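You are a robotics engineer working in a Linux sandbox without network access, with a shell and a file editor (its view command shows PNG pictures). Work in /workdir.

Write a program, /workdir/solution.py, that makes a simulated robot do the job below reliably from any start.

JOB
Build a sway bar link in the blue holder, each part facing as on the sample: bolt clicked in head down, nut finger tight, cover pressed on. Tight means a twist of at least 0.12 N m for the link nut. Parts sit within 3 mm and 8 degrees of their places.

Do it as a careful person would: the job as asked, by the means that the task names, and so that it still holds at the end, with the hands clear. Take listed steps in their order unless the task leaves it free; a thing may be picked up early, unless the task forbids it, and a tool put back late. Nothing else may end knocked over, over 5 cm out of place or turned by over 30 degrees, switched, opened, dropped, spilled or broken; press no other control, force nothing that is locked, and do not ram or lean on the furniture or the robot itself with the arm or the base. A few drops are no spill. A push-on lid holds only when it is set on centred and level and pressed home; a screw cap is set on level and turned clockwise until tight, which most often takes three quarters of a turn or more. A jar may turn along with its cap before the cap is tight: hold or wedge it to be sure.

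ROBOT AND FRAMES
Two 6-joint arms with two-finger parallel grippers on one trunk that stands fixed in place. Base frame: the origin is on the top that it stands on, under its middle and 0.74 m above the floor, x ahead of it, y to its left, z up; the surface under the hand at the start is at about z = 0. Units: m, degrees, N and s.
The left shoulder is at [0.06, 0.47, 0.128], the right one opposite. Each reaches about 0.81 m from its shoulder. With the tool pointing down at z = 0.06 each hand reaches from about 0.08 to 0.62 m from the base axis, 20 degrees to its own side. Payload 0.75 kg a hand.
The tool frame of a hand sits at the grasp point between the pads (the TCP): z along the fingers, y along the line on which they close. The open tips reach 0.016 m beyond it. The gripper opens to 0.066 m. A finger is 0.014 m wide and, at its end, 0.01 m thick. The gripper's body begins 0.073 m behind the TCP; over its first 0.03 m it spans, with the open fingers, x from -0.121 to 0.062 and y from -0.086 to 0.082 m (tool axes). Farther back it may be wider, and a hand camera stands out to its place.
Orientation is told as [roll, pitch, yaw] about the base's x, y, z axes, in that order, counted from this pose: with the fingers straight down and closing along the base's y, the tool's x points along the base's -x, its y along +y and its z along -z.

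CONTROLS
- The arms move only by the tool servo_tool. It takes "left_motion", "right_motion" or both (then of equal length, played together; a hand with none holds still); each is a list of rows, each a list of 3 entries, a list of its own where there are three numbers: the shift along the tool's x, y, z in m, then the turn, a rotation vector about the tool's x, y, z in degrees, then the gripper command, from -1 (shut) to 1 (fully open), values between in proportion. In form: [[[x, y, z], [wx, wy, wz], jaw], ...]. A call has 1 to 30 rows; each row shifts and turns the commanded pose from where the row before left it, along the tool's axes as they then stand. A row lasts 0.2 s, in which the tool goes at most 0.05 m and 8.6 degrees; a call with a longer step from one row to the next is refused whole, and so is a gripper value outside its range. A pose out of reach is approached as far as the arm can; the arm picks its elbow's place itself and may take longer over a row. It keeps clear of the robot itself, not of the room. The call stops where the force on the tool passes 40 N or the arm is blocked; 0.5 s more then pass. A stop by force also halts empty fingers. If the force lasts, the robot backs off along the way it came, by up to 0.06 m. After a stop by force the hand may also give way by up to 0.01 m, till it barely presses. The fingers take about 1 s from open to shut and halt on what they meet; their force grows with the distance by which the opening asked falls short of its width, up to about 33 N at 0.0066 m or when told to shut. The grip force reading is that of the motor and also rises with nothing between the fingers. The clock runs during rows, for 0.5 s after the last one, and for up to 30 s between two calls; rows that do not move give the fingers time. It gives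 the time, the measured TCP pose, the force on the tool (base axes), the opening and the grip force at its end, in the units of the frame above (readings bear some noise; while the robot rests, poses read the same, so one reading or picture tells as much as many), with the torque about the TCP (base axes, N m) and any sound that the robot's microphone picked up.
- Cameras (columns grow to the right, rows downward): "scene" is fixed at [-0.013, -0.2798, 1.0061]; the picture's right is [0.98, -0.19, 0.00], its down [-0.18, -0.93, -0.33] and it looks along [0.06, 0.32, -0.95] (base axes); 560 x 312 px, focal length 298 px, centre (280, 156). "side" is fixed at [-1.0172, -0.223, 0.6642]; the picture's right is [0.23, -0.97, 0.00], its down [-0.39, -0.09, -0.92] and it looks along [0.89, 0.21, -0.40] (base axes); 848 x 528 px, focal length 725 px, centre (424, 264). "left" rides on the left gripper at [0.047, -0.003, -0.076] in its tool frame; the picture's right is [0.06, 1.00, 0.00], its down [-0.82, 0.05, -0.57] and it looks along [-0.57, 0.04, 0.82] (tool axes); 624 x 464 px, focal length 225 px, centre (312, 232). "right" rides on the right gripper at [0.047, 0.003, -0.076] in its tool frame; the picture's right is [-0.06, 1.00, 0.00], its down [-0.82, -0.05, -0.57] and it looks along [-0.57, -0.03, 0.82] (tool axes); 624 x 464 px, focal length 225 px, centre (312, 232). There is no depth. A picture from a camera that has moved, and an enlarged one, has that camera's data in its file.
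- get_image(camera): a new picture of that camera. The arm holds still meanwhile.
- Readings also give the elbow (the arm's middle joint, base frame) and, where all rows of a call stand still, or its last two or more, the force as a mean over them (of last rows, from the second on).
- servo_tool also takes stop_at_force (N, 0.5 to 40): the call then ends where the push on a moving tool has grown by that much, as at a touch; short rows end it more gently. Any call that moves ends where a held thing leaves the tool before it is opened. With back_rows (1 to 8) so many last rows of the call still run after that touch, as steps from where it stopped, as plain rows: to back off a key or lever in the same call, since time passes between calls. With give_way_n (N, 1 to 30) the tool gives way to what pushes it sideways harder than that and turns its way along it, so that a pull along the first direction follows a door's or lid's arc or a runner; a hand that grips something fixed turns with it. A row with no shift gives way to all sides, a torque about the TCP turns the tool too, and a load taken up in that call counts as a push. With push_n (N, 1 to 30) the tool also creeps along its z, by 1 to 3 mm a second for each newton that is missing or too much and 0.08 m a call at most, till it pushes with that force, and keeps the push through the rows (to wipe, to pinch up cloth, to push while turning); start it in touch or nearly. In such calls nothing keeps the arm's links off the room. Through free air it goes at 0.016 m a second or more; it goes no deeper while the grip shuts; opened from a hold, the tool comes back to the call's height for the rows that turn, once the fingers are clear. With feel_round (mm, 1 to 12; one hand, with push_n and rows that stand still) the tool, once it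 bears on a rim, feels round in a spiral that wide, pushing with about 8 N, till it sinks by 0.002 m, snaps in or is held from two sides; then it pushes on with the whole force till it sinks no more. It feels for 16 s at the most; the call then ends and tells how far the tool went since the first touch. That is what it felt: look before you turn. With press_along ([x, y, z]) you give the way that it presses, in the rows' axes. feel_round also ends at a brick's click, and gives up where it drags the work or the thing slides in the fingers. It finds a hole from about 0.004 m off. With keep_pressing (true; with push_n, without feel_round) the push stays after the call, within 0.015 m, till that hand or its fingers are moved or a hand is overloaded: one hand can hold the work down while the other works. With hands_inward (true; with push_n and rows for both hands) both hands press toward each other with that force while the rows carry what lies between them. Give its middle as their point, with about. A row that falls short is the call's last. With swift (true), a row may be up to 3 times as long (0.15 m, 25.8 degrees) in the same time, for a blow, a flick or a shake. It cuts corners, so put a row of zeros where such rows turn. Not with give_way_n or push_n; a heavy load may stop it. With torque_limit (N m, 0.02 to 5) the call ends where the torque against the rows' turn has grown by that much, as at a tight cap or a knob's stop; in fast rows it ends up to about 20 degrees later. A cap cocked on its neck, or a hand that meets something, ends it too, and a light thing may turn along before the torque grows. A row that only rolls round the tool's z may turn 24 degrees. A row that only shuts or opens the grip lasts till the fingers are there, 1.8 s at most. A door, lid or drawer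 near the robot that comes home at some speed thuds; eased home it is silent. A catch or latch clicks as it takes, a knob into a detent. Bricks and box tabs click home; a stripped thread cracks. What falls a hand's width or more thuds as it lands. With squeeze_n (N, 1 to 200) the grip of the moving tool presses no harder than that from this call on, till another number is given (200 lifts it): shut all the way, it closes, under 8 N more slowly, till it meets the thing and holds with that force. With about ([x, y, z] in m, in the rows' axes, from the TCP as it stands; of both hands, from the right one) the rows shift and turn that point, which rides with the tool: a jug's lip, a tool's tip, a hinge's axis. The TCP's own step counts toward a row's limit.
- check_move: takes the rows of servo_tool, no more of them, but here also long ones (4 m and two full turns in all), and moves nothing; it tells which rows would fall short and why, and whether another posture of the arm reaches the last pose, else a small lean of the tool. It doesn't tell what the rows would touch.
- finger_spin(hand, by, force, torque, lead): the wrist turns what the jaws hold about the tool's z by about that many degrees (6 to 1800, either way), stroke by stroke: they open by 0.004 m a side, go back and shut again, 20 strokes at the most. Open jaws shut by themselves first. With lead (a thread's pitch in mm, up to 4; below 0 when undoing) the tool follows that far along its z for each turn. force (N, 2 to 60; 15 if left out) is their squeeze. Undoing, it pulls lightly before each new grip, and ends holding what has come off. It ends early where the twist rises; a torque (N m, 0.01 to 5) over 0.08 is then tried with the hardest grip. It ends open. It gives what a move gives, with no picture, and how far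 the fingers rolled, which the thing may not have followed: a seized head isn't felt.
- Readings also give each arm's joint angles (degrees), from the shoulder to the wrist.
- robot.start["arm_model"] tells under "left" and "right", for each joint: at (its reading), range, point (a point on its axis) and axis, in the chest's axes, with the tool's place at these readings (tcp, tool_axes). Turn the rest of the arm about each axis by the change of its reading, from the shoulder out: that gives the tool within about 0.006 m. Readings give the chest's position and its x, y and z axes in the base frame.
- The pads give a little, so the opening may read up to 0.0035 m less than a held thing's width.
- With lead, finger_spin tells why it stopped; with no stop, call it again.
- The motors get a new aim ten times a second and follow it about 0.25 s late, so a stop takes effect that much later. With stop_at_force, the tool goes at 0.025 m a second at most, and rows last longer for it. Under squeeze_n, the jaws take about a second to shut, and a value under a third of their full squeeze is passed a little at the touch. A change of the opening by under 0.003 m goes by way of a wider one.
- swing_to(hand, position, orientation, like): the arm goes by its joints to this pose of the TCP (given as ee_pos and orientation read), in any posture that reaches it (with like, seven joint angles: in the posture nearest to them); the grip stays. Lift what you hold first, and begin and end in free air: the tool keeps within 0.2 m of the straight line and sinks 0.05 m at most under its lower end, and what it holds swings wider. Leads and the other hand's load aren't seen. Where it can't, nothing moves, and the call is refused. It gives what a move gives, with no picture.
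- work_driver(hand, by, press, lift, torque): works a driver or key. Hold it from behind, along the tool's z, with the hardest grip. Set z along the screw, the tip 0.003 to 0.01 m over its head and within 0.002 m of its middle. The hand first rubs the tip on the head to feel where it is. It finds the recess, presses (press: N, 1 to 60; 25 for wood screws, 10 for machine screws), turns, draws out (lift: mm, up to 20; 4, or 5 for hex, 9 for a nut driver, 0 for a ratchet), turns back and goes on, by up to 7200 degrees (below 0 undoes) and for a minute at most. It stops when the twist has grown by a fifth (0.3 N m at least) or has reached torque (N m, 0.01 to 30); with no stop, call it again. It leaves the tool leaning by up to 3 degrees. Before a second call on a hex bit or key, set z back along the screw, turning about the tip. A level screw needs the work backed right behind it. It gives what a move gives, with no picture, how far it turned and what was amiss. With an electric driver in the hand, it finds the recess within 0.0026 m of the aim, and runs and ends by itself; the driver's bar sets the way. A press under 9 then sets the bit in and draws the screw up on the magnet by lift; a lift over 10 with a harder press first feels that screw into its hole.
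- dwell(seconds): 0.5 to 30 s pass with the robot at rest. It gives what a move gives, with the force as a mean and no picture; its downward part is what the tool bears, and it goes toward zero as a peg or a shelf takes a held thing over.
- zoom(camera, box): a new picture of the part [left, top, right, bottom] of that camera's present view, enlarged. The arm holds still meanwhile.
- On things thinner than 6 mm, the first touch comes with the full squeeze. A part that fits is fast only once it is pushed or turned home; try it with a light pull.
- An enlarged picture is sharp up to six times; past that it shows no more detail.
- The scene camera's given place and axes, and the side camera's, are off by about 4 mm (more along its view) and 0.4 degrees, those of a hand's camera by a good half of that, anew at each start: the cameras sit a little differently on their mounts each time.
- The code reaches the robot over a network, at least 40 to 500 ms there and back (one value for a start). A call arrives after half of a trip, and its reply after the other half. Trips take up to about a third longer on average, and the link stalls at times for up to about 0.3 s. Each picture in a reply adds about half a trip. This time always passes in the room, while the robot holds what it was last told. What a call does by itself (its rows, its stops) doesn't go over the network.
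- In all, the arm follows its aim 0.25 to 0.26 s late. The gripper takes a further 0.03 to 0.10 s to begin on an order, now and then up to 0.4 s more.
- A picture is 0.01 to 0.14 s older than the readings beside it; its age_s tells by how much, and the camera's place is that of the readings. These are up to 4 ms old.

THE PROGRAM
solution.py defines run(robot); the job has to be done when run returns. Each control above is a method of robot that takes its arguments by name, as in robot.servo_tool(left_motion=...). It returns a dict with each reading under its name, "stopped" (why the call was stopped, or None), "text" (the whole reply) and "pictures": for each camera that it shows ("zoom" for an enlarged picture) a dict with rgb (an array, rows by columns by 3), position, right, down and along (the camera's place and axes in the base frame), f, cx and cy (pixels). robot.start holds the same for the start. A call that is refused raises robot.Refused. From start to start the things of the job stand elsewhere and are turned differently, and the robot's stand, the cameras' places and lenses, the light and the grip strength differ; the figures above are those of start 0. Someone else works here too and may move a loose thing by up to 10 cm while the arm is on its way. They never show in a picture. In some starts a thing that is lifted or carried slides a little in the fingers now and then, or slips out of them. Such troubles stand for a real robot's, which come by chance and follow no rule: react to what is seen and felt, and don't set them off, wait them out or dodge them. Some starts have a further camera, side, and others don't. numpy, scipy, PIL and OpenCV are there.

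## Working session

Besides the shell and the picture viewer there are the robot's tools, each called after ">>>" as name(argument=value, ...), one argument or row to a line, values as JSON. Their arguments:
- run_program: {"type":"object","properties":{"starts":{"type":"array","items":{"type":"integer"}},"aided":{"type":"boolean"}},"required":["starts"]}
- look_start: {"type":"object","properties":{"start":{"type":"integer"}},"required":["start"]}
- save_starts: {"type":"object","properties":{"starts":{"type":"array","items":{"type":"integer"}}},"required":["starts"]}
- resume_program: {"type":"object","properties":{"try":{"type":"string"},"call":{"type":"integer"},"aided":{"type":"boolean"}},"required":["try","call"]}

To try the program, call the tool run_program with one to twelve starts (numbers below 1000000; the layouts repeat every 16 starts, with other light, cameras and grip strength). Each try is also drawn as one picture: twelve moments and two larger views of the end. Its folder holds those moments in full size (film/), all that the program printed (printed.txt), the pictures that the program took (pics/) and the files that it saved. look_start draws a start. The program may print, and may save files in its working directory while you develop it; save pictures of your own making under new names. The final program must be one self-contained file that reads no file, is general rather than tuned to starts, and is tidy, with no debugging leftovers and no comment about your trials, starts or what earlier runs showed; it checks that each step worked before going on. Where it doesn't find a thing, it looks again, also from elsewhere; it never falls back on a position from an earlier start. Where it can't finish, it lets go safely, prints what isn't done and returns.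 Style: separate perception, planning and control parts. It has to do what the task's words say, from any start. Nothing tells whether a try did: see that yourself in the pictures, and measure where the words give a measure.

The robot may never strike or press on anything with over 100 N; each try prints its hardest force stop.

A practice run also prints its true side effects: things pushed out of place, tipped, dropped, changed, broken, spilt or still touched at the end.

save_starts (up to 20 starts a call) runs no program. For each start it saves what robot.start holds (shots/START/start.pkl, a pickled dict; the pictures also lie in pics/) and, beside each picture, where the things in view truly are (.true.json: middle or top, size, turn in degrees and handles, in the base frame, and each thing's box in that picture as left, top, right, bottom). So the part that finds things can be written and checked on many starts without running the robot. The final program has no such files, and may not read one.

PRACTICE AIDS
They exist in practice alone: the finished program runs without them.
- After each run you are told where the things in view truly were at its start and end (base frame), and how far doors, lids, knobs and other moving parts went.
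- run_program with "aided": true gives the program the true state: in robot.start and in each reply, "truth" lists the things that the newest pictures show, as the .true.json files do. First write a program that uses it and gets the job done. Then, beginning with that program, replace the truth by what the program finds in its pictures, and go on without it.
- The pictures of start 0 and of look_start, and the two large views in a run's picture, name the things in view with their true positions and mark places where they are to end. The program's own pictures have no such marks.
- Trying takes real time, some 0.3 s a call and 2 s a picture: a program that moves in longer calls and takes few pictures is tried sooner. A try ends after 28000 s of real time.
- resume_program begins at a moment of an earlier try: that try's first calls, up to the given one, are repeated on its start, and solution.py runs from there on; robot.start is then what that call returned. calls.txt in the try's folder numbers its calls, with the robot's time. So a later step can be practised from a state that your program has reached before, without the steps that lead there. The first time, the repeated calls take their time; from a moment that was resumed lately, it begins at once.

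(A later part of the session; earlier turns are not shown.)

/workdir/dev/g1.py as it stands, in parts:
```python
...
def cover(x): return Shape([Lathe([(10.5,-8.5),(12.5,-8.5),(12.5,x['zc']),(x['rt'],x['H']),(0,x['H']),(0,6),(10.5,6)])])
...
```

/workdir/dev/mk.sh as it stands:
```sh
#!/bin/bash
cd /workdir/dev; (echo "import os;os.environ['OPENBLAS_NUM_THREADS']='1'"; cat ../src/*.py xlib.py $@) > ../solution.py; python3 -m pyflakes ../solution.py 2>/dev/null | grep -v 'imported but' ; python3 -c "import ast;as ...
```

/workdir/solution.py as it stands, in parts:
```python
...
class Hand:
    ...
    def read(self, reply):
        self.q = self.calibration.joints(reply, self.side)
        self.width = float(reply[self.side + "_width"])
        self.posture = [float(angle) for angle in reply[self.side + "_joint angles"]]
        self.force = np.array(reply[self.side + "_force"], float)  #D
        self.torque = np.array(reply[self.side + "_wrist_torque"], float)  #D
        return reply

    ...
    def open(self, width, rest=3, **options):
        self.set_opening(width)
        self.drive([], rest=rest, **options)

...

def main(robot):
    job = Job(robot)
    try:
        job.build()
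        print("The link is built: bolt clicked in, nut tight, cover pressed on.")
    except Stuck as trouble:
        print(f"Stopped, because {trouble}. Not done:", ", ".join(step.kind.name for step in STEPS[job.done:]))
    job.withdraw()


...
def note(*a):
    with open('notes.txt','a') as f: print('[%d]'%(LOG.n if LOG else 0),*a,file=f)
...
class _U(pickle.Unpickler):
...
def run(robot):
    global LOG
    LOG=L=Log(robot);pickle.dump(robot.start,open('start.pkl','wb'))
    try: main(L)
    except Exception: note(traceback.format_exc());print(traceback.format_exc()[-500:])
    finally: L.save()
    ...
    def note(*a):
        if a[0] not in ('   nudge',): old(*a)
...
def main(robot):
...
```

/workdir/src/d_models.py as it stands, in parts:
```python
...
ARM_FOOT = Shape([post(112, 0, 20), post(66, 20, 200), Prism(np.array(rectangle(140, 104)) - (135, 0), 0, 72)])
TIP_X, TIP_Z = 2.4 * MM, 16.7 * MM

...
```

```bash
cd /workdir; cat dev/xlib.py; grep -n "note(\|#D\|checkpoint\|best_fit.all\|\.last\b" src/*.py | cut -c1-170
```

```text
import time,pickle,os,sys,traceback,io
np.set_printoptions(precision=2,suppress=True,linewidth=200)
class Log:
    def __init__(s,robot): s.r=robot;s.L=[];s.start=robot.start;s.Refused=robot.Refused;s.n=0;s.tag=None;s.truth=robot.start.get('truth');s.clock=0
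    def __getattr__(s,n):
        def f(**k):
            t=time.time();s.n+=1
            try: r=getattr(s.r,n)(**k)
            except s.Refused as e: note('REFUSED',n,e);raise
            e={kk:v for kk,v in r.items() if kk!='pictures'}
            e['cams']={c:{kk:v for kk,v in p.items() if kk!='rgb'} for c,p in r.get('pictures',{}).items()}
            for c,p in r.get('pictures',{}).items(): cv2.imwrite('im_%04d.png'%s.n,p['rgb'][:,:,::-1])
            if r.get('truth'): s.truth=r['truth']
            s.clock=r.get('clock',s.clock)
            s.L.append(dict(n=s.n,fn=n,args=k,r=e,wall=time.time()-t,t0=t,tag=s.tag))
            return r
        return f
    def save(s): pickle.dump(s.L,open('log.pkl','wb'))
LOG=None
def note(*a):
    with open('notes.txt','a') as f: print('[%d]'%(LOG.n if LOG else 0),*a,file=f)
def _named(): return {k:v for k,v in globals().items() if isinstance(v,(Kind,Shape,type)) and (not isinstance(v,type) or v.__module__==__name__)}
class _P(pickle.Pickler):
    def persistent_id(s,o):
        if o is LOG: return 'LOG'
        if isinstance(o,(Kind,Shape,type)):
            for k,v in _named().items():
                if v is o: return k
class _U(pickle.Unpickler):
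    def persistent_load(s,k): return globals()[k]
def checkpoint(obj,tag=''):
    def slim(v): v.blurred={}
    for v in getattr(obj,'rig',obj).eyes.lenses.values(): slim(v)
    with open('ck_%04d.pkl'%LOG.n,'wb') as f: _P(f).dump(obj)
    note('CHECKPOINT',tag,'t=%.0f'%LOG.clock);LOG.save()
def restore(run,n):
    if LOG: LOG.n=n
    return _U(open('/workdir/runs/%s/ck_%04d.pkl'%(run,n),'rb')).load()
def run(robot):
    global LOG
    LOG=L=Log(robot);pickle.dump(robot.start,open('start.pkl','wb'))
    try: main(L)
    except Exception: note(traceback.format_exc());print(traceback.format_exc()[-500:])
    finally: L.save()
def tr(name,near=None):
    return [(t['centre'],t.get('tilt'),t.get('foot_top_z'),t['yaw']) for t in LOG.truth or [] if name in t['name'] and (near is None or norm(flat(np.array(t['centre'])-near))<0.03)]
def refoot(rig,foot):
    c=rig.calibration;c.footing={'left':np.zeros(3),'right':np.r_[foot,0]*MM}
    c.told_mount['right'].p[:2]=(0.047,0.0029)
    for s in c.sightings:
        if s.source=='right': s.q=joints_for('right',s.told*c.told_mount['right'].inv)
    c.solve();c.solve();h=rig.hands['right']
    h.q=joints_for('right',tool_at('right',h.q).moved(c.footing['right']));h.aim=joints_for('right',tool_at('right',h.aim).moved(c.footing['right']))
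    for p,st in zip(rig.scene.stack,STEPS): p.pose=st.seat(rig.scene.fixture('holder'))
    rig.scene.expect_pegged_parts()
def quiet():
    global note
    old=note
    def note(*a):
        if a[0] not in ('   nudge',): old(*a)
def brief(r): return ' | '.join(l for l in r['text'].splitlines() if not re.match(r'(left|right)_|chest|clock|(left|right) joints',l))[:700]
src/e_calib.py:118:        self.last = (surprise, miss)  #D
src/g_detect.py:148:    note('sample', foot[cell], stack[cell], PLAN[cell], fit.pose.p, fit.score)
src/g_detect.py:250:    fit_head.all = [swung(rough, rough(head) + shift * MM * across) for shift in np.arange(-2.8, 3, 0.4)]  #D
src/g_detect.py:262:    best_fit.all = fits  #D
src/i_scene.py:117:                note('board', name, score, fit.score, fit.pose.p - pose.p)
src/i_scene.py:212:                note('   seen', kind.name, fit.pose.p * 1000, fit.pose.axis, round(fit.score, 2), round(match(fit.pose), 2))
src/k_hand.py:24:                note('HEARD', line)
src/k_hand.py:45:        self.force = np.array(reply[self.side + "_force"], float)  #D
src/k_hand.py:46:        self.torque = np.array(reply[self.side + "_wrist_torque"], float)  #D
src/k_hand.py:110:                note('barred', tool_at(self.side, goal).p * 1000, goal / DEG)
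src/k_hand.py:127:                note('STOPPED', brief(reply))
src/k_hand.py:206:                note('settled', attempt, miss * 1000, round(aside * 1000, 2), goal.minus(self.pose)[3:] / DEG)
src/k_hand.py:215:            note('   nudge', miss * 1000, turn / DEG, (self.q - before) / DEG, self.drift / DEG)
src/k_hand.py:216:        note('UNSETTLED', (goal(point) - self.pose(point)) * 1000, goal.minus(self.pose)[3:] / DEG)
src/k_hand.py:234:            note('twist', halt, self.q[5] / DEG, self.torque, self.width)
src/l_rig.py:80:        note('tips', hand.side, round(fit.score, 2))
src/l_rig.py:92:        note('fixture', hand.side, name, 'doubt %.1f score %.2f' % (doubt / MM, fit.score), taken, self.calibration.last[0], self.calibration.last[1] * np
src/l_rig.py:141:                note('search', self.scene.unknown(), x, y)
src/m_skills.py:28:        note('examined', part.kind.name, part.pose.p * 1000, part.pose.axis, '->', fit.pose.p * 1000, fit.pose.axis, [(round(f.score, 2), round(angle_b
src/m_skills.py:44:        note('refit', kind.name, round(fit.score, 2), pose.minus(part.pose) * np.repeat([1000, 1 / DEG], 3), pose.p * 1000)
src/m_skills.py:53:        note('TAKE', part.kind.name, part.peg, grasp.side, 'cost %.1f clearance %.0f bite %.1f' % (grasp.cost, grasp.clearance / MM, grasp.bite / MM), 
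src/m_skills.py:64:        note('gripped', round(hand.width * 1000, 1), hand.pose.inv(grasp.tool.p) * 1000)
src/m_skills.py:85:        note('load', round(fit.score, 2), new.minus(before) * np.repeat([1000, 1 / DEG], 3), new.p * 1000, new.axis / DEG)
src/m_skills.py:103:            note('   unsure', round(fit.score, 2), fit.count, round(swivelled.score, 2), swivelled.count, centred)
src/m_skills.py:113:            note('   end', round(fit.score, 2), hand.pose.inv(fit.pose.p) * 1000)
src/m_skills.py:129:        note('SET DOWN', tool.p * 1000, 'axis', tool.axis, 'tilt', step.tilt(tool * load.pose) / DEG)
src/m_skills.py:134:        note('set', (hand.pose(load.pose.p) - tool(load.pose.p)) * 1000, hand.force)
src/n_build.py:25:        note('sight', round(fit.score, 2), fit.count, fit.pose.minus(pose) * np.repeat([1000, 1 / DEG], 3), fit.pose.p * 1000)
src/n_build.py:71:            note('sunk', (hand.pose(offer.mouth) - offer.place) * 1000)
src/n_build.py:75:                    note('pressed', press, (hand.pose(offer.mouth) - offer.place) * 1000, hand.force)
src/n_build.py:111:            note('down', (hand.pose(offer.mouth) - offer.place) * 1000)
src/n_build.py:131:            note('   twist %.0f %.2f %.1f %.1f' % (hand.q[5] / DEG, hand.torque[2], hand.width * 1000, hand.pose.p[2] * 1000))
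src/n_build.py:132:        note('stroke', resists, hand.q[5] / DEG, ((hand.pose * held).p - nut.pose.p) * 1000, (hand.pose * held).p * 1000, hand.torque, hand.width)
src/n_build.py:153:        note('gripped', round(hand.width * 1000, 1), hand.q[5] / DEG)
src/n_build.py:210:        note('OFFER', hand.side, 'cost %.1f' % offer.cost, joints_for(hand.side, offer.tool()) / DEG)
src/n_build.py:211:        checkpoint(self.rig, 'held ' + step.kind.name)  #D
src/o_job.py:90:                note('TROUBLE', trouble)
src/o_job.py:105:        checkpoint(self, 'bearings')  #D
src/o_job.py:108:            checkpoint(self, 'step %d' % self.done)  #D
```

```bash
cd /workdir; cat src/a1_geom.py | head -40; cat src/k_hand.py
```

```text
import re
from contextlib import suppress
from itertools import islice, product

import numpy as np
import cv2
from scipy.linalg import block_diag
from scipy.spatial.distance import cdist
from scipy.spatial.transform import Rotation

MM = 0.001
DEG = np.pi / 180
UP = np.array([0.0, 0.0, 1.0])


# ======================================================================
# Geometry
# ======================================================================

def norm(v):
    return float(np.linalg.norm(v))


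def unit(v):
    return np.asarray(v, float) / max(norm(v), 1e-12)


def flat(v):
    return np.array([v[0], v[1], 0.0])


def heading(angle):
    return np.array([np.cos(angle), np.sin(angle), 0.0])


def wrap(angle, period=2 * np.pi):
    return (angle + period / 2) % period - period / 2


def angle_between(a, b):


# ======================================================================
# Control: one arm
# ======================================================================

SHOULDER_ONLY = np.eye(6)[1]


class Link:
    """Passes calls on to the robot, and keeps what its microphone picks up."""

    def __init__(self, robot):
        self.robot, self.start, self.sounds = robot, robot.start, []

    def __call__(self, control, **arguments):
        try:
            reply = getattr(self.robot, control)(**arguments)
        except self.robot.Refused as refusal:
            raise Stuck(f"{control} was refused: {refusal}") from None
        for line in reply["text"].splitlines():
            if line.startswith("heard:"):
                self.sounds += re.findall(r"[a-z]+", line[6:])
                note('HEARD', line)
        return reply

    def latched(self, since=0):
        """Whether the last catch that was heard, from a count of sounds on, snapped in rather than popped out."""
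        return [sound for sound in self.sounds[since:] if sound in ("snap", "pop")][-1:] == ["snap"]


class Hand:
    """Moves one arm by true poses, allowing for the lag that weight and friction leave in its joints."""

    def __init__(self, link, side, calibration):
        self.link, self.side, self.calibration = link, side, calibration
        self.jaw, self.load, self.drift, self.adrift = 1.0, None, np.zeros(6), False
        self.read(link.start)
        self.aim = self.q + self.lag(self.q, 0)

    def read(self, reply):
        self.q = self.calibration.joints(reply, self.side)
        self.width = float(reply[self.side + "_width"])
        self.posture = [float(angle) for angle in reply[self.side + "_joint angles"]]
        self.force = np.array(reply[self.side + "_force"], float)  #D
        self.torque = np.array(reply[self.side + "_wrist_torque"], float)  #D
        return reply

    @property
    def pose(self):
        return self.calibration.tool(self.side, self.q)

    @property
    def true_joints(self):
        return self.q + self.calibration.slip(self.side)

    @property
    def parked(self):
        return norm(self.pose.p - PARKED[self.side].p) < 0.05

    @property
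    def holds(self):
        return self.load is not None and self.width > self.load.kind.width - 5 * MM

    @property
    def opening(self):
        return (self.jaw + 1) / 2 * FULL_WIDTH

    def read_joints(self, pose):
        q = joints_for(self.side, pose)
        if q is None:
            raise Stuck(f"a pose lies beyond the {self.side} arm's reach")
        return q - self.calibration.slip(self.side)

    @staticmethod
    def play(q):
        """Half the range of commands over which friction holds each joint."""
        return np.array([0.15, 0.3 + 2.05 * wrist_radius(q), 0.45, 0.15, 0.2, 0.15]) * DEG

    def lag(self, q, way):
        """Command less reading at which each joint slips forward (way 1), slips back (-1) or holds best (0)."""
        sag = np.array([0, 3.4 * wrist_radius(q) - 0.2, 0.38, 0, 0, 0]) * DEG
        return self.drift + way * self.play(q) - sag

    def holding(self):
        """The ways that keep each joint safely at rest for the least change of its command."""
        play = self.play(self.q)
        safe = np.maximum(1 - 0.7 * DEG / play, 0)
        return np.clip((self.aim - self.q - self.lag(self.q, 0)) / play, -safe, safe)

    def learn_drift(self, before, way):
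        """After a move in free air, correct the lag by where the joints came to rest."""
        play, strain = self.play(self.q), self.aim - self.q - self.lag(self.q, 0)
        slipped = ((self.q - before) * way > 0.06 * DEG) & (np.abs(way) == 1)
        surplus = strain - np.where(slipped, way * play, np.clip(strain, -play, play))
        self.drift = np.clip(self.drift + 0.4 * surplus, -1.5 * DEG, 1.5 * DEG)

    def rows(self, joints):
        """The servo's rows that lead from each posture to the next."""
        poses = [tool_at(self.side, q) for q in joints]
        moves = [a.inv * b for a, b in zip(poses, poses[1:])]
        return [[move.p.tolist(), (rotvec(move.R) / DEG).tolist(), self.jaw] for move in moves]

    def may_reach(self, poses):
        """Whether the robot lets the tool go through some poses, which it does not close to its own body."""
        goals = [self.read_joints(pose) for pose in poses]
        for goal in goals:
            rows = self.rows([*np.linspace(self.aim, goals[0], 8), goal])
            if re.search(rf"\b{len(rows)} \(", self.link("check_move", **{self.side + "_motion": rows})["text"]):
                note('barred', tool_at(self.side, goal).p * 1000, goal / DEG)
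                return False
        return True

    def drive(self, aims, step=0.04, rest=0, **options):
        """Take the commanded joints through the aims, then stand still for so many rows."""
        joints = [self.aim]
        for aim in aims:
            last = joints[-1]
            shift, turn = 5 * np.linalg.norm([row[:2] for row in self.rows(np.linspace(last, aim, 6))], axis=2).max(0)
            count = max(stride(last, aim) / step, shift / step, turn / 7, np.abs(aim - last).max() / (7 * DEG))
            joints += list(np.linspace(last, aim, int(count) + 2)[1:])
        joints += [joints[-1]] * rest
        while len(joints) > 1:
            rows = self.rows(joints[:31])
            reply = self.read(self.link("servo_tool", **{self.side + "_motion": rows}, **options))
            if reply["stopped"] or "out of reach" in reply["text"]:
                note('STOPPED', brief(reply))
                self.aim, self.adrift = self.q + self.lag(self.q, 0), True
                raise Halted(f"the {self.side} arm was stopped: {reply['stopped'] or 'out of reach'}")
            joints = joints[len(rows):]
            self.aim = joints[0]

    def anchor(self):
        """In free air, set the commanded pose to a known one."""
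        self.drift, self.adrift = np.zeros(6), False
        self.aim = self.q + self.lag(self.q, 0)
        pose = tool_at(self.side, self.aim).moved(-self.calibration.footing[self.side])
        angles = Rotation.from_matrix(pose.R @ DOWN).as_euler("xyz", degrees=True)
        self.read(self.link("swing_to", hand=self.side, position=pose.p.tolist(), orientation=angles.tolist(),
                            like=self.posture))

    def through(self, joints, step, free=True):
        """Go through postures as they are read, each joint led by the lag that its way of turning calls for."""
        aims, way = [], None
        for a, b in zip(joints, joints[1:]):
            last, way = way, np.clip((b - a) * LEVERS / (0.1 * stride(a, b) + 1e-9), -1, 1)
            if last is None or np.abs(way - last).max() > 0.7:
                aims.append(a + self.lag(a, way))
            aims.append(b + self.lag(b, way))
        self.drive(aims, step)
        if free:
            self.learn_drift(joints[-2], way)

    def follow(self, path):
        """Go along true joint waypoints."""
        self.through([q - self.calibration.slip(self.side) for q in path], 0.04)

    def slide(self, goal, step=0.01, free=True):
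        """Go straight to a pose."""
        start = self.pose
        shares = np.linspace(0, 1, int(norm(goal.p - start.p) / 0.015) + 2)
        self.through([self.read_joints(start.toward(goal, share)) for share in shares], step, free)

    def open(self, width, rest=3, **options):
        self.set_opening(width)
        self.drive([], rest=rest, **options)

    def set_opening(self, width):
        """Have the fingers go to a width during the next move."""
        self.jaw = float(np.clip(2 * width / FULL_WIDTH - 1, -1, 1))

    def nudge(self, turn, rest=0):
        """Slowly turn some joints and hold the others; returns the way that each was led."""
        way = np.where(turn != 0, np.sign(turn), self.holding())
        self.drive([self.q + turn + self.lag(self.q, way)], 0.004, rest)
        return way

    def relax(self):
        """Command what keeps every joint where it is."""
        self.nudge(np.zeros(6))

    def raised(self, goal, height, point=(0, 0, 0)):
        """The pose from which the shoulder alone lowers a point of the tool by a height into the goal."""
        q = self.read_joints(goal) + self.calibration.slip(self.side)
        return tool_at(self.side, q + SHOULDER_ONLY * height / joint_slope(self.side, q, point)[2, 1])

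    def sink(self, depth, point=(0, 0, 0)):
        """Lower a point of the tool by the shoulder alone; what stops it is pressed by about 1 N for each mm left."""
        self.nudge(-SHOULDER_ONLY * depth / joint_slope(self.side, self.true_joints, point)[2, 1], rest=1)

    def settle(self, goal, point=(0, 0, 0), within=0.5 * MM, slack=2 * MM, tries=14):
        """Nudge single joints until a point of the tool is at its place in the goal, or within slack of it on the
        shoulder's arc. Returns how many nudges that took."""
        target = self.read_joints(goal)
        for attempt in range(tries):
            miss, ease = goal(point) - self.pose(point), 1 + attempt / tries
            if norm(miss) > 20 * MM:
                raise Stuck(f"the {self.side} hand does not get where it should")
            slope = joint_slope(self.side, self.true_joints, point)
            turn = np.zeros(6)
            turn[[1, 3, 4]] = np.linalg.solve(slope[:, [1, 3, 4]], miss)
            lean = angle_between(tool_at(self.side, self.true_joints + turn).axis, goal.axis)
            aside = norm(slope[:2, 3:5] @ turn[3:5])
            spin = (goal.minus(self.pose)[3:]) @ goal.axis
            if aside < within * ease and abs(miss[2]) < slack * ease and lean < 1.5 * DEG * ease and abs(spin) < 2 * DEG:
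                note('settled', attempt, miss * 1000, round(aside * 1000, 2), goal.minus(self.pose)[3:] / DEG)
                return attempt
            if lean > 1.3 * DEG * ease:
                turn = target - self.q
            turn[5] = spin * (abs(spin) > 1.2 * DEG)
            worth = np.abs(turn) * np.r_[np.linalg.norm(slope, axis=0)[:5], 1]
            turn *= worth > np.array([within, 0.7 * slack, within, 0.5 * within, 0.5 * within, 0])
            before = self.q
            self.learn_drift(before, self.nudge(turn))
            note('   nudge', miss * 1000, turn / DEG, (self.q - before) / DEG, self.drift / DEG)
        note('UNSETTLED', (goal(point) - self.pose(point)) * 1000, goal.minus(self.pose)[3:] / DEG)
        return tries

    def rise(self, height):
        """Go straight up, from wherever the arm may be in touch."""
        self.slide(self.pose.moved(height * UP), free=False)
        if self.adrift:
            self.anchor()

    def roll(self, angle):
        """Turn the wrist alone to an angle."""
        self.drive([np.r_[self.aim[:5], angle]])

    def twist(self, angle, torque):
        """Turn the wrist by an angle against a thread; returns whether the torque (N m) ended that."""
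        try:
            self.drive([self.aim + angle * np.eye(6)[5]], torque_limit=torque)
        except Halted as halt:
            note('twist', halt, self.q[5] / DEG, self.torque, self.width)
            if "torque" not in str(halt):
                raise
            return True
        return False
```

```bash
cd /workdir; cat > dev/final.py <<'EOF'
"""Builds the tidy solution.py from src/."""
import ast, glob, re, subprocess
HEAD = '''"""Builds a sway bar link in the blue holder: bolt, washers, bushings, spacer, nut and cover.

Perception fits models of the parts and fixtures to the edges in the cameras' pictures, and learns from them where
the hands truly are. Planning chooses grasps, postures and free ways. Control moves the arms, checks every step and
gets over what goes wrong. Lengths are in metres and angles in radians, unless a line says otherwise.
"""

'''
text = ''.join(open(f).read() for f in sorted(glob.glob('/workdir/src/*.py')))
lines = [l for l in text.split('\n') if not l.strip().startswith('note(') and not l.rstrip().endswith('#D')]
text = HEAD + '\n'.join(lines).replace('def main(robot):', 'def run(robot):')
ast.parse(text)
open('/workdir/solution.py', 'w').write(text)
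open('/workdir/tmp/final.py', 'w').write(text)
print(len(text.split('\n')), 'lines; longest', max(map(len, text.split('\n'))))
print(subprocess.run('python3 -m pyflakes /workdir/solution.py', shell=True, capture_output=True, text=True))
tree = ast.parse(text)
names = {}
for node in ast.walk(tree):
    if isinstance(node, (ast.FunctionDef, ast.ClassDef)): names[node.name] = node.lineno
    if isinstance(node, ast.Name) and isinstance(node.ctx, ast.Store): names.setdefault(node.id, node.lineno)
    if isinstance(node, ast.Attribute) and isinstance(node.ctx, ast.Store): names.setdefault(node.attr, node.lineno)
used = {n.id for n in ast.walk(tree) if isinstance(n, ast.Name) and isinstance(n.ctx, ast.Load)} | {n.attr for n in ast.walk(tree) if isinstance(n, ast.Attribute) and isinstance(n.ctx, ast.Load)}
print('unused:', [(k, v) for k, v in names.items() if k not in used and not k.startswith('_') and k != 'run'])
for fn in ast.walk(tree):
    if isinstance(fn, ast.FunctionDef):
        loads = {n.id for n in ast.walk(fn) if isinstance(n, ast.Name) and isinstance(n.ctx, ast.Load)}
        stores = {n.id for n in ast.walk(fn) if isinstance(n, ast.Name) and isinstance(n.ctx, ast.Store)} | {a.arg for a in fn.args.args}
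        rest = [s for s in stores - loads if s not in ('self', '_')]
        if rest: print('unused local', fn.name, rest)
EOF
python3 dev/final.py; grep -n "open(\|print(" solution.py | grep -v "hand.open\|def open" 
```

```text
2811 lines; longest 131
CompletedProcess(args='python3 -m pyflakes /workdir/solution.py', returncode=1, stdout='', stderr='
python3.13: No module named pyflakes\n')
unused: [('TIP_X', 620)]
unused local edges ['eye']
2774:                print(f"Trying again: {trouble}.")
2807:        print("The link is built: bolt clicked in, nut tight, cover pressed on.")
2809:        print(f"Stopped, because {trouble}. Not done:", ", ".join(step.kind.name for step in STEPS[job.done:]))
```

```bash
cd /workdir; sed -i 's/^TIP_X, TIP_Z = 2.4 \* MM, 16.7 \* MM/TIP_Z = 16.7 * MM/' src/d_models.py; grep -n "TIP_X" src/* dev/xlib.py dev/vl.py
python3 - <<'EOF'
s=open('/workdir/dev/final.py').read()
s=s.replace("print(subprocess.run('python3 -m pyflakes /workdir/solution.py', shell=True, capture_output=True, text=True))\n","")
s+='''import builtins, symtable
top = symtable.symtable(text, 'x', 'exec')
known = {s.get_name() for s in top.get_symbols() if s.is_assigned() or s.is_imported() or s.is_namespace()} | set(dir(builtins))
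def walk(t):
    for s in t.get_symbols():
        if s.is_global() and s.is_referenced() and s.get_name() not in known: print('UNDEFINED', s.get_name(), t.get_name())
    for c in t.get_children(): walk(c)
walk(top)
print('unused imports', [s.get_name() for s in top.get_symbols() if s.is_imported() and s.get_name() not in used])
print('long', [i + 1 for i, l in enumerate(text.split('\\n')) if len(l) > 130])
'''
open('/workdir/dev/final.py','w').write(s)
EOF
python3 dev/final.py
```

```text
2811 lines; longest 131
unused: []
unused local edges ['eye']
unused imports []
long [504]
```

>>> run_program(
  starts=[142,143,144,145],
)

```text
start 142: the program ran to its end; ended at 1403 s after 988 calls; force stops 0; side effects: none; picture: runs/049_start142/film.png
truly, at the start (base frame, m): dished washer middle [0.266, 0.187, 0.023], turned -51.0 degrees; red bushing middle [0.072, 0.319, 0.01], turned 166.0 degrees; red bushing middle [0.018, -0.165, 0.029], turned -101.0 degrees; dished washer middle [0.132, -0.255, 0.018], turned -101.0 degrees; black spacer middle [0.14, -0.015, 0.036], turned 151.0 degrees; dished washer middle [0.081, -0.178, 0.023], turned -101.0 degrees; red bushing middle [0.114, -0.071, 0.01], turned -174.0 degrees; red bushing middle [0.317, 0.227, 0.029], turned -51.0 degrees; dished washer middle [0.175, 0.197, 0.018], turned -51.0 degrees; long link bolt middle [0.277, 0.278, 0.091], turned -51.0 degrees; link nut middle [0.005, -0.229, 0.023], turned -101.0 degrees; yellow nut cover middle [0.222, -0.174, 0.009], turned 76.0 degrees; sample link middle [0.34, -0.09, 0.094], turned -90.0 degrees; sample sign middle [0.34, -0.215, 0.023], turned -90.0 degrees; bolt board middle [0.245, 0.214, 0.017], turned -51.0 degrees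; grease tube middle [0.54, 0.36, 0.075], turned -96.0 degrees
truly, at the end (base frame, m): dished washer middle [0.12, 0.0, 0.032], turned -96.0 degrees; red bushing middle [0.12, 0.0, 0.141], turned 59.0 degrees; red bushing middle [0.12, 0.0, 0.161], turned -126.0 degrees; dished washer middle [0.12, 0.001, 0.17], turned -97.0 degrees; black spacer middle [0.12, 0.0, 0.101], turned 100.0 degrees; dished washer middle [0.119, 0.0, 0.132], turned -127.0 degrees; red bushing middle [0.12, -0.001, 0.041], turned -170.0 degrees; red bushing middle [0.12, 0.0, 0.062], turned -82.0 degrees; dished washer middle [0.12, 0.0, 0.07], turned -61.0 degrees; long link bolt middle [0.12, 0.0, 0.104], turned -89.0 degrees; link nut middle [0.12, 0.0, 0.178], turned -171.0 degrees; yellow nut cover middle [0.12, 0.0, 0.183], turned 83.0 degrees; washer fluid jug middle [0.54, -0.47, 0.135], turned -82.0 degrees; grease tube middle [0.54, 0.36, 0.075], turned -96.0 degrees; bolt board middle [0.245, 0.214, 0.017], turned -51.0 degrees; sample sign middle [0.34, -0.215, 0.023], turned -90.0 degrees
Trying again: a bushing is not where it was seen.
The link is built: bolt clicked in, nut tight, cover pressed on.

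start 143: the program ran to its end; ended at 1714 s after 1105 calls; force stops 1, the hardest at 40 N; side effects: none; picture: runs/049_start143/film.png
truly, at the start (base frame, m): dished washer middle [0.183, 0.255, 0.023], turned -94.0 degrees; red bushing middle [0.0, 0.246, 0.01], turned 46.0 degrees; red bushing middle [-0.019, -0.099, 0.029], turned -91.0 degrees; dished washer middle [0.11, -0.165, 0.018], turned -91.0 degrees; black spacer middle [0.05, 0.343, 0.008], turned 85.0 degrees; dished washer middle [0.046, -0.099, 0.023], turned -91.0 degrees; red bushing middle [0.264, -0.066, 0.01], turned -160.0 degrees; red bushing middle [0.248, 0.25, 0.029], turned -94.0 degrees; dished washer middle [0.124, 0.325, 0.018], turned -94.0 degrees; long link bolt middle [0.253, 0.315, 0.091], turned -94.0 degrees; link nut middle [-0.02, -0.164, 0.023], turned -91.0 degrees; yellow nut cover middle [-0.02, -0.27, 0.009], turned 90.0 degrees; sample link middle [0.34, -0.04, 0.094], turned -90.0 degrees; sample sign middle [0.34, -0.165, 0.023], turned -90.0 degrees; grease tube middle [0.54, 0.41, 0.075], turned -96.0 degrees; bolt board middle [0.186, 0.29, 0.017], turned -94.0 degrees
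truly, at the end (base frame, m): dished washer middle [0.12, 0.049, 0.032], turned -107.0 degrees; red bushing middle [0.12, 0.049, 0.041], turned 72.0 degrees; red bushing middle [0.12, 0.05, 0.161], turned -62.0 degrees; dished washer middle [0.12, 0.05, 0.17], turned -99.0 degrees; black spacer middle [0.12, 0.051, 0.101], turned 5.0 degrees; dished washer middle [0.12, 0.05, 0.132], turned -77.0 degrees; red bushing middle [0.12, 0.05, 0.141], turned -86.0 degrees; red bushing middle [0.12, 0.05, 0.062], turned -134.0 degrees; dished washer middle [0.119, 0.05, 0.07], turned -115.0 degrees; long link bolt middle [0.12, 0.05, 0.104], turned -150.0 degrees; link nut middle [0.12, 0.05, 0.178], turned -169.0 degrees; yellow nut cover middle [0.12, 0.05, 0.183], turned 55.0 degrees; washer fluid jug middle [0.54, -0.42, 0.135], turned -82.0 degrees; bolt board middle [0.186, 0.29, 0.017], turned -94.0 degrees; grease tube middle [0.54, 0.41, 0.075], turned -96.0 degrees; sample sign middle [0.34, -0.165, 0.023], turned -90.0 degrees
Trying again: the spacer does not go in.
Trying again: the right arm was stopped: stopped in row 3 (right hand): the force on the tool passed its limit at 40 N (the readings are from after the stop); the commanded pose is now the measured one.
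The link is built: bolt clicked in, nut tight, cover pressed on.

start 144: the program ran to its end; ended at 1360 s after 829 calls; force stops 0; side effects: none; picture: runs/049_start144/film.png
truly, at the start (base frame, m): dished washer middle [0.058, 0.124, 0.023], turned -73.0 degrees; red bushing middle [-0.071, 0.221, 0.014], turned -158.0 degrees; red bushing middle [0.008, -0.259, 0.029], turned -66.0 degrees; dished washer middle [0.153, -0.267, 0.018], turned -66.0 degrees; black spacer middle [0.097, -0.028, 0.036], turned 175.0 degrees; dished washer middle [0.068, -0.233, 0.023], turned -66.0 degrees; red bushing middle [0.056, -0.181, 0.01], turned 121.0 degrees; red bushing middle [0.12, 0.143, 0.029], turned -73.0 degrees; dished washer middle [-0.023, 0.167, 0.018], turned -73.0 degrees; long link bolt middle [0.101, 0.205, 0.091], turned -73.0 degrees; link nut middle [0.034, -0.319, 0.023], turned -66.0 degrees; yellow nut cover middle [0.074, -0.344, 0.018], turned -62.0 degrees; washer fluid jug middle [0.49, -0.52, 0.135], turned -82.0 degrees; sample link middle [0.29, -0.14, 0.094], turned -90.0 degrees; sample sign middle [0.29, -0.265, 0.023], turned -90.0 degrees; grease tube middle [0.49, 0.31, 0.075], turned -96.0 degrees
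truly, at the end (base frame, m): dished washer middle [0.07, -0.05, 0.032], turned -57.0 degrees; red bushing middle [0.07, -0.05, 0.041], turned -14.0 degrees; red bushing middle [0.07, -0.05, 0.161], turned -88.0 degrees; dished washer middle [0.07, -0.05, 0.17], turned -49.0 degrees; black spacer middle [0.07, -0.05, 0.101], turned -106.0 degrees; dished washer middle [0.07, -0.05, 0.132], turned -53.0 degrees; red bushing middle [0.07, -0.05, 0.141], turned 106.0 degrees; red bushing middle [0.07, -0.05, 0.062], turned -74.0 degrees; dished washer middle [0.07, -0.05, 0.07], turned -64.0 degrees; long link bolt middle [0.07, -0.05, 0.104], turned -90.0 degrees; link nut middle [0.07, -0.05, 0.178], turned -113.0 degrees; yellow nut cover middle [0.07, -0.05, 0.183], turned -49.0 degrees; washer fluid jug middle [0.49, -0.52, 0.135], turned -82.0 degrees; sample sign middle [0.29, -0.265, 0.023], turned -90.0 degrees; grease tube middle [0.49, 0.31, 0.075], turned -96.0 degrees; nut board middle [0.082, -0.263, 0.013], turned -66.0 degrees
Trying again: the left arm was stopped: out of reach.
The link is built: bolt clicked in, nut tight, cover pressed on.

start 145: the program ran to its end; ended at 1199 s after 879 calls; force stops 0; side effects: none; picture: runs/049_start145/film.png
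truly, at the start (base frame, m): dished washer middle [0.177, -0.175, 0.023], turned 97.0 degrees; red bushing middle [-0.013, -0.219, 0.01], turned -97.0 degrees; red bushing middle [0.151, 0.164, 0.029], turned 92.0 degrees; dished washer middle [0.018, 0.223, 0.018], turned 92.0 degrees; black spacer middle [0.151, -0.088, 0.028], turned 28.0 degrees; dished washer middle [0.086, 0.161, 0.023], turned 92.0 degrees; red bushing middle [0.008, 0.307, 0.01], turned 73.0 degrees; red bushing middle [0.112, -0.183, 0.029], turned 97.0 degrees; dished washer middle [0.249, -0.231, 0.018], turned 97.0 degrees; long link bolt middle [0.121, -0.248, 0.091], turned 97.0 degrees; link nut middle [0.148, 0.229, 0.023], turned 92.0 degrees; yellow nut cover middle [0.222, 0.051, 0.009], turned 139.0 degrees; bolt board middle [0.181, -0.21, 0.017], turned 97.0 degrees; nut board middle [0.084, 0.196, 0.013], turned 92.0 degrees; sample link middle [-0.09, 0.09, 0.094], turned 90.0 degrees
truly, at the end (base frame, m): dished washer middle [0.13, 0.0, 0.132], turned 122.0 degrees; red bushing middle [0.13, 0.0, 0.141], turned -131.0 degrees; red bushing middle [0.13, 0.0, 0.062], turned 81.0 degrees; dished washer middle [0.13, 0.0, 0.07], turned 104.0 degrees; black spacer middle [0.13, 0.001, 0.101], turned 44.0 degrees; dished washer middle [0.13, 0.0, 0.032], turned 69.0 degrees; red bushing middle [0.131, 0.0, 0.041], turned 145.0 degrees; red bushing middle [0.13, 0.001, 0.161], turned 92.0 degrees; dished washer middle [0.131, 0.0, 0.17], turned 122.0 degrees; long link bolt middle [0.13, 0.0, 0.104], turned 90.0 degrees; link nut middle [0.13, 0.0, 0.178], turned 19.0 degrees; yellow nut cover middle [0.13, 0.0, 0.183], turned 142.0 degrees; bolt board middle [0.181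, -0.21, 0.017], turned 97.0 degrees; nut board middle [0.084, 0.196, 0.013], turned 93.0 degrees
The link is built: bolt clicked in, nut tight, cover pressed on.
```

```bash
cd /workdir/runs; ls 049_start143 | head; ls 049_start143/pics | wc -l; head -c 1500 049_start143/calls.txt; echo; grep -n -i "stop\|reach" 049_start143/calls.txt | head; grep -n -i "stop\|reach" 049_start144/calls.txt | head
```

```text
calls.txt
film
film.png
pics
printed.txt
solution.py
458
1 3.6 s servo_tool
2 4.5 s swing_to
3 10.8 s servo_tool
4 11.8 s swing_to
5 11.9 s get_image
6 12.3 s zoom
7 12.7 s zoom
8 13.0 s zoom
9 13.4 s zoom
10 13.7 s zoom
11 14.0 s zoom
12 14.3 s zoom
13 14.7 s zoom
14 20.2 s zoom
15 23.8 s servo_tool
16 24.0 s zoom
17 29.7 s servo_tool
18 29.9 s zoom
19 37.2 s servo_tool
20 37.4 s zoom
21 42.9 s servo_tool
22 43.1 s zoom
23 47.1 s servo_tool
24 47.3 s zoom
25 49.2 s zoom
26 52.7 s servo_tool
27 52.9 s zoom
28 59.4 s servo_tool
29 59.5 s zoom
30 62.7 s zoom
31 67.9 s servo_tool
32 68.8 s swing_to
33 73.6 s servo_tool
34 73.8 s zoom
35 79.8 s servo_tool
36 80.0 s zoom
37 87.2 s servo_tool
38 87.4 s zoom
39 92.3 s servo_tool
40 92.5 s zoom
41 99.2 s servo_tool
42 99.4 s zoom
43 101.8 s zoom
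44 107.7 s servo_tool
45 107.9 s zoom
46 115.0 s servo_tool
47 115.2 s zoom
48 130.5 s servo_tool
49 131.4 s swing_to
50 136.7 s servo_tool
51 136.9 s zoom
52 139.8 s check_move
53 140.0 s check_move
54 140.3 s check_move
55 144.1 s servo_tool
56 144.3 s zoom
57 146.2 s servo_tool
58 146.4 s zoom
59 147.8 s servo_tool
60 149.4 s servo_tool
61 150.7 s servo_tool
62 152.4 s servo_tool
63 154.5 s servo_tool
64 154.7 s zoom
65 155.0 s zoom
66 160.0 s servo_tool
67 161.3 s servo_tool
68 161.5 s zoom
69 164.4 s zoom
70 164.8 s zoom
71 167.9 s servo_tool
72 169.8 s servo_tool
73 170.8 s servo_tool
74 171.7 s servo_tool
75 172.6 s servo_tool
76 173.5 s servo_tool
77 174.4 s servo_tool
78 175.3 s servo_tool
79 176.2 s servo_tool
80 177.1 s servo_tool
81 178
```

View /workdir/runs/049_start143/film.png

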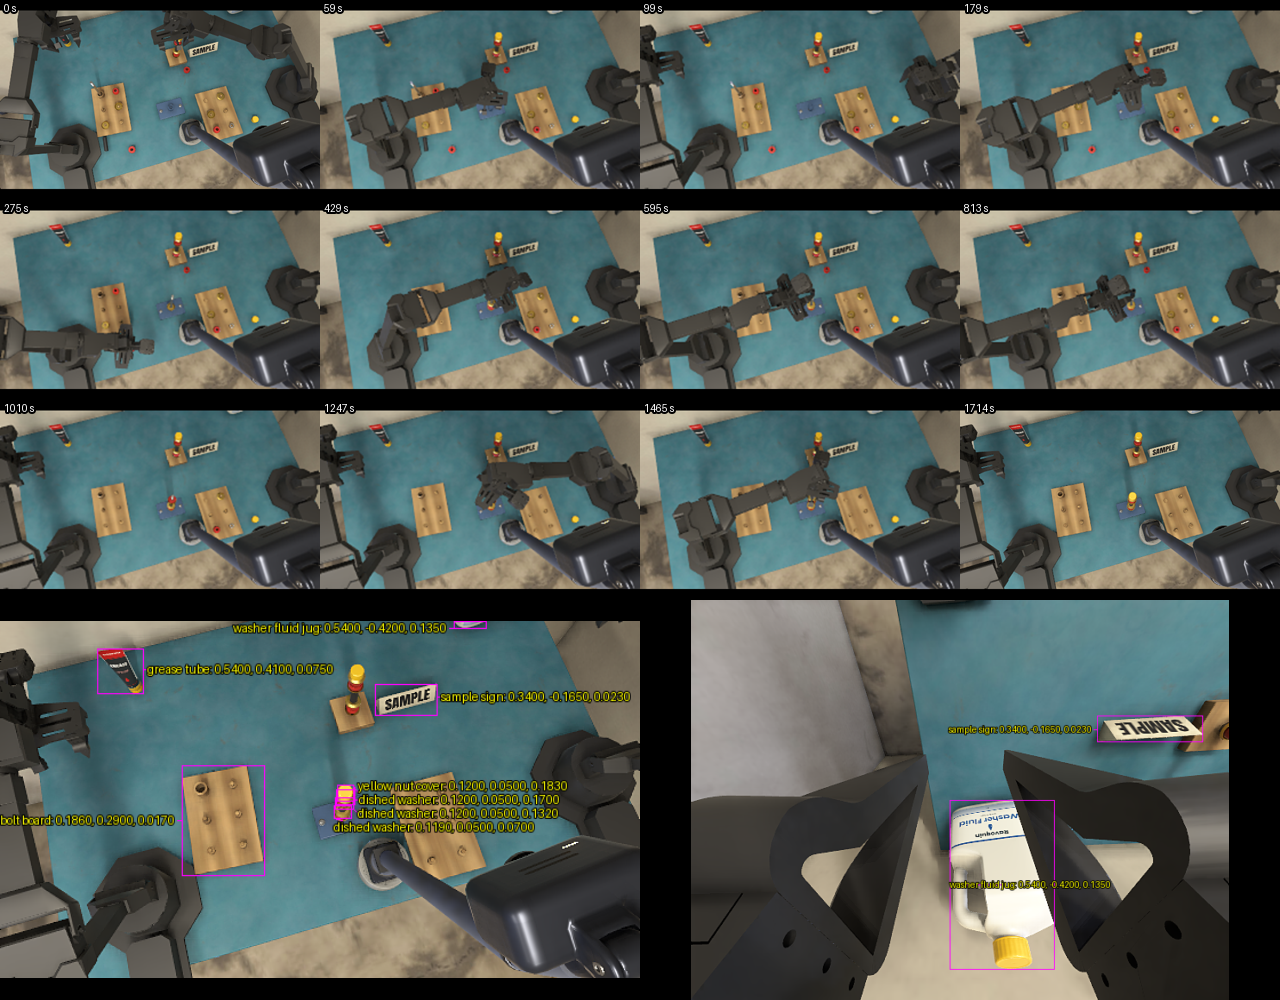

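```bash
cd /workdir/dev; ./mk.sh y5.py; cat rep.sh; cat q.py; grep -n "" ../runs/048_start136/notes.txt | awk -F'[][]' '$2>=150 && $2<=240' | cut -c1-220 | head -70
```

```text
#!/bin/bash
for d in /workdir/runs/$1_start*; do echo "== $(basename $d): $(tail -1 $d/printed.txt | cut -c1-150) $(grep CHECKPOINT $d/notes.txt | tail -1 | cut -d' ' -f3-)"; grep 'TROUBLE\|Traceback\|Error' $d/notes.txt | cut -c1-150 | sed 's/TROUBLE //' | head -${2:-6}; done
from vl import *
import re
def show(run,a,b,side=None):
    L=log(run)
    for n in range(a,b+1):
        if n not in L: continue
        e=L[n];r=e['r'];ar=e['args']
        if e['fn'] in('zoom','get_image'): print(n,e['fn'],ar.get('camera'));continue
        s=side or ('left' if 'left_motion' in ar or ar.get('hand')=='left' else 'right')
        rows=ar.get(s+'_motion',[])
        txt=' | '.join(l for l in r['text'].splitlines() if not re.match(r'(left|right)_|chest|clock|(left|right) joints',l))[:260]
        print(n,e['fn'][:5],s[0],len(rows),'jaw',rows and round(rows[-1][2],2),'t%.1f'%r['clock'],np.array(r[s+'_ee_pos'])*1000,'w%.1f'%(r[s+'_width']*1000),'g',r[s+'_gripper_force'],'F',r[s+'_force'],'T',r[s+'_wrist_torque'][2],'q6',r[s+'_joint angles'][6],r['stopped'] or '',txt if r['stopped'] or 'heard' in txt or 'short' in txt else '')
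if __name__=='__main__': show(sys.argv[1],int(sys.argv[2]),int(sys.argv[3]))
92:[155] sample 0.9820978 0.99999964 [ 0.34 -0.05] [ 0.34 -0.05 -0.  ] 0.5211396890627404
93:[155]    seen spacer [ 303.85 -142.78   27.57] [ 0.02 -0.11  0.99] 0.23 0.48
94:[155]    seen spacer [296.24  65.86  27.16] [-0.13 -0.1   0.99] 0.42 0.53
95:[155]    seen spacer [117.93 271.54  16.4 ] [-0.32 -0.95  0.05] 0.29 0.24
96:[155]    seen spacer [ 50.82 -23.08   7.44] [0.4  0.9  0.19] 0.22 0.61
97:[155]    seen spacer [ 11.02 197.49  36.37] [-0.02 -0.03  1.  ] 0.35 0.72
98:[155]    seen spacer [ 93.58 194.87  36.69] [0.03 0.09 1.  ] 0.39 0.76
99:[155]    seen spacer [ 140.54 -213.76   36.41] [-0.05  0.12  0.99] 0.3 0.67
100:[155]    seen washer [130.46 260.07  12.54] [0.14 0.21 0.97] 0.35 0.23
101:[155] search ['washer'] -0.02 0.17
102:[160]    seen washer [ 73.53 212.01  10.73] [ 0.   -0.01  1.  ] 0.74 0.81
103:[160] TAKE washer ('nut board', 1) right cost 0.7 clearance 7 bite 6.0 axis [-0.03  0.17 -0.98]
104:[164] refit washer 0.82 [-0.66  0.44 -0.49  0.09 -0.03 -0.  ] [ 109.32 -149.9    22.01]
105:[166] refit washer 0.78 [ 0.23 -0.32  0.96 -0.09 -0.07 -0.  ] [ 109.55 -150.22   22.97]
106:[166] settled 0 [-0.3   0.21  1.2 ] 0.39 [ 0.24 -0.05 -0.11]
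107:[169] settled 2 [ 0.37 -0.35  0.47] 0.63 [-0.12  0.07 -0.03]
108:[170] gripped 31.5 [ 1.45 -0.7  -0.28]
109:[172] load 0.78 [-0.05 -0.06 -0.18  0.4  -0.23 -0.03] [ 3.5  -0.06 10.22] [-10.25   0.45 -56.37]
110:[172] OFFER right cost 0.6 [83.36 26.51 58.37 -0.16 84.81  3.36]
111:[172] CHECKPOINT held washer t=307
112:[175] settled 1 [ 0.47 -0.58  0.36] 0.69 [ 0.19 -0.11 -0.18]
113:[176] load 0.69 [ 0.79 -0.03  3.84 -0.29 -3.78  0.08] [ 4.28 -0.09 14.06] [ -6.52   0.14 -56.92]
114:[177] sight 0.62 169 [-0.15  0.35  1.29 -0.13 -0.07 -0.  ] [120.39  46.94 175.29]
115:[191] settled 13 [ 0.63  0.24 -2.83] 0.6 [ 1.3   0.25 -0.25]
116:[192] load 0.65 [ 0.02  0.   -0.03  0.05  0.16  0.02] [ 4.3  -0.09 14.03] [ -6.68   0.19 -56.9 ]
117:[196] settled 4 [-0.46 -0.42 -1.23] 0.74 [-0.04  0.26 -0.17]
118:[197] load 0.66 [ 0.   -0.   -0.   -0.03 -0.02  0.06] [ 4.31 -0.09 14.03] [ -6.65   0.15 -56.91]
119:[198] settled 1 [-0.27 -0.12 -0.93] 0.36 [-0.08  0.22 -0.18]
120:[199] load 0.65 [-0.    0.    0.   -0.    0.    0.06] [ 4.3  -0.09 14.03] [ -6.66   0.14 -56.91]
121:[199] settled 0 [-0.24 -0.25 -1.14] 0.46 [ 0.05  0.11 -0.23]
122:[200] sunk [ 0.67  0.45 -7.26]
123:[201] load 0.61 [-0.01 -0.    0.03  0.03  0.    0.01] [ 4.29 -0.09 14.06] [ -6.66   0.17 -56.91]
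124:[202] down [  0.12   0.29 -30.22]
125:[203] down [  0.11   0.22 -58.33]
126:[204] down [ -0.09   0.16 -82.19]
127:[211] sight 0.73 364 [ 0.04 -1.83  0.89 -0.16 -0.18  0.01] [120.59  44.76  33.49]
128:[211] CHECKPOINT step 2 t=374
129:[213] examined bushing [158.63 119.41   8.74] [-0.01  0.    1.  ] -> [162.39 119.89  11.13] [-0. -0.  1.] [(0.6, 0), (0.6, 0), (0.37, 92), (0.32, 175), (0.33, 135)]
130:[213] TAKE bushing None left cost 0.6 clearance 7 bite 7.0 axis [ 0.07 -0.16 -0.98]
131:[215] refit bushing 0.62 [-0.26 -0.78  0.31 -0.11 -0.04 -0.  ] [162.13 119.11  11.44]
132:[217] refit bushing 0.64 [ 0.22  0.54 -0.31  0.05 -0.11 -0.  ] [162.35 119.65  11.12]
133:[218] settled 1 [ 0.25 -1.11  0.  ] 1.19 [-0.63  0.36 -0.04]
134:[224] STOPPED stops so far: 1, the hardest at 46 N | stopped in row 1 (left hand): the force on the tool passed its limit at 46 N (the readings are from after the stop); the commanded pose is now the measured one
135:[224] TROUBLE the left arm was stopped: stopped in row 1 (left hand): the force on the tool passed its limit at 46 N (the readings are from after the stop); the commanded pose is now the measured one
136:[237] sample 0.98319465 0.99999964 [ 0.34 -0.05] [ 0.34 -0.05 -0.  ] 0.5323448789220145
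137:[237]    seen spacer [ 307.52 -145.8    27.44] [ 0.09 -0.03  1.  ] 0.21 0.44
138:[237]    seen spacer [295.25  66.34  27.42] [-0.16 -0.08  0.98] 0.41 0.51
139:[237]    seen spacer [151.83  42.91  35.71] [-0.06 -0.07  1.  ] 0.32 0.27
140:[237]    seen spacer [117.92 271.6   16.41] [-0.28 -0.96  0.05] 0.29 0.24
141:[237]    seen spacer [ 50.59 -22.25   7.55] [ 0.37  0.93 -0.03] 0.22 0.53
142:[237]    seen spacer [ 10.66 198.32  36.46] [-0.12  0.    0.99] 0.34 0.71
143:[237]    seen spacer [  75.3  -226.23   36.54] [0.2  0.18 0.96] 0.38 0.61
144:[237]    seen spacer [ 87.46 196.84  36.59] [-0.01 -0.09  1.  ] 0.38 0.76
145:[237]    seen spacer [ 95.04 192.88  36.65] [-0.03  0.16  0.99] 0.39 0.76
146:[237]    seen spacer [ 138.52 -149.15   36.44] [-0.26  0.    0.97] 0.31 0.68
147:[237]    seen spacer [ 140.11 -213.77   36.46] [-0.04  0.12  0.99] 0.31 0.67
148:[239] examined bushing [162.35 119.65  11.12] [-0.01  0.    1.  ] -> [162.07 119.48  10.74] [-0.  0.  1.] [(0.57, 0), (0.57, 0), (0.37, 91), (0.33, 135), (0.31, 131)]
149:[239] TAKE bushing None left cost 0.7 clearance 7 bite 7.0 axis [ 0.01 -0.17 -0.98]
```

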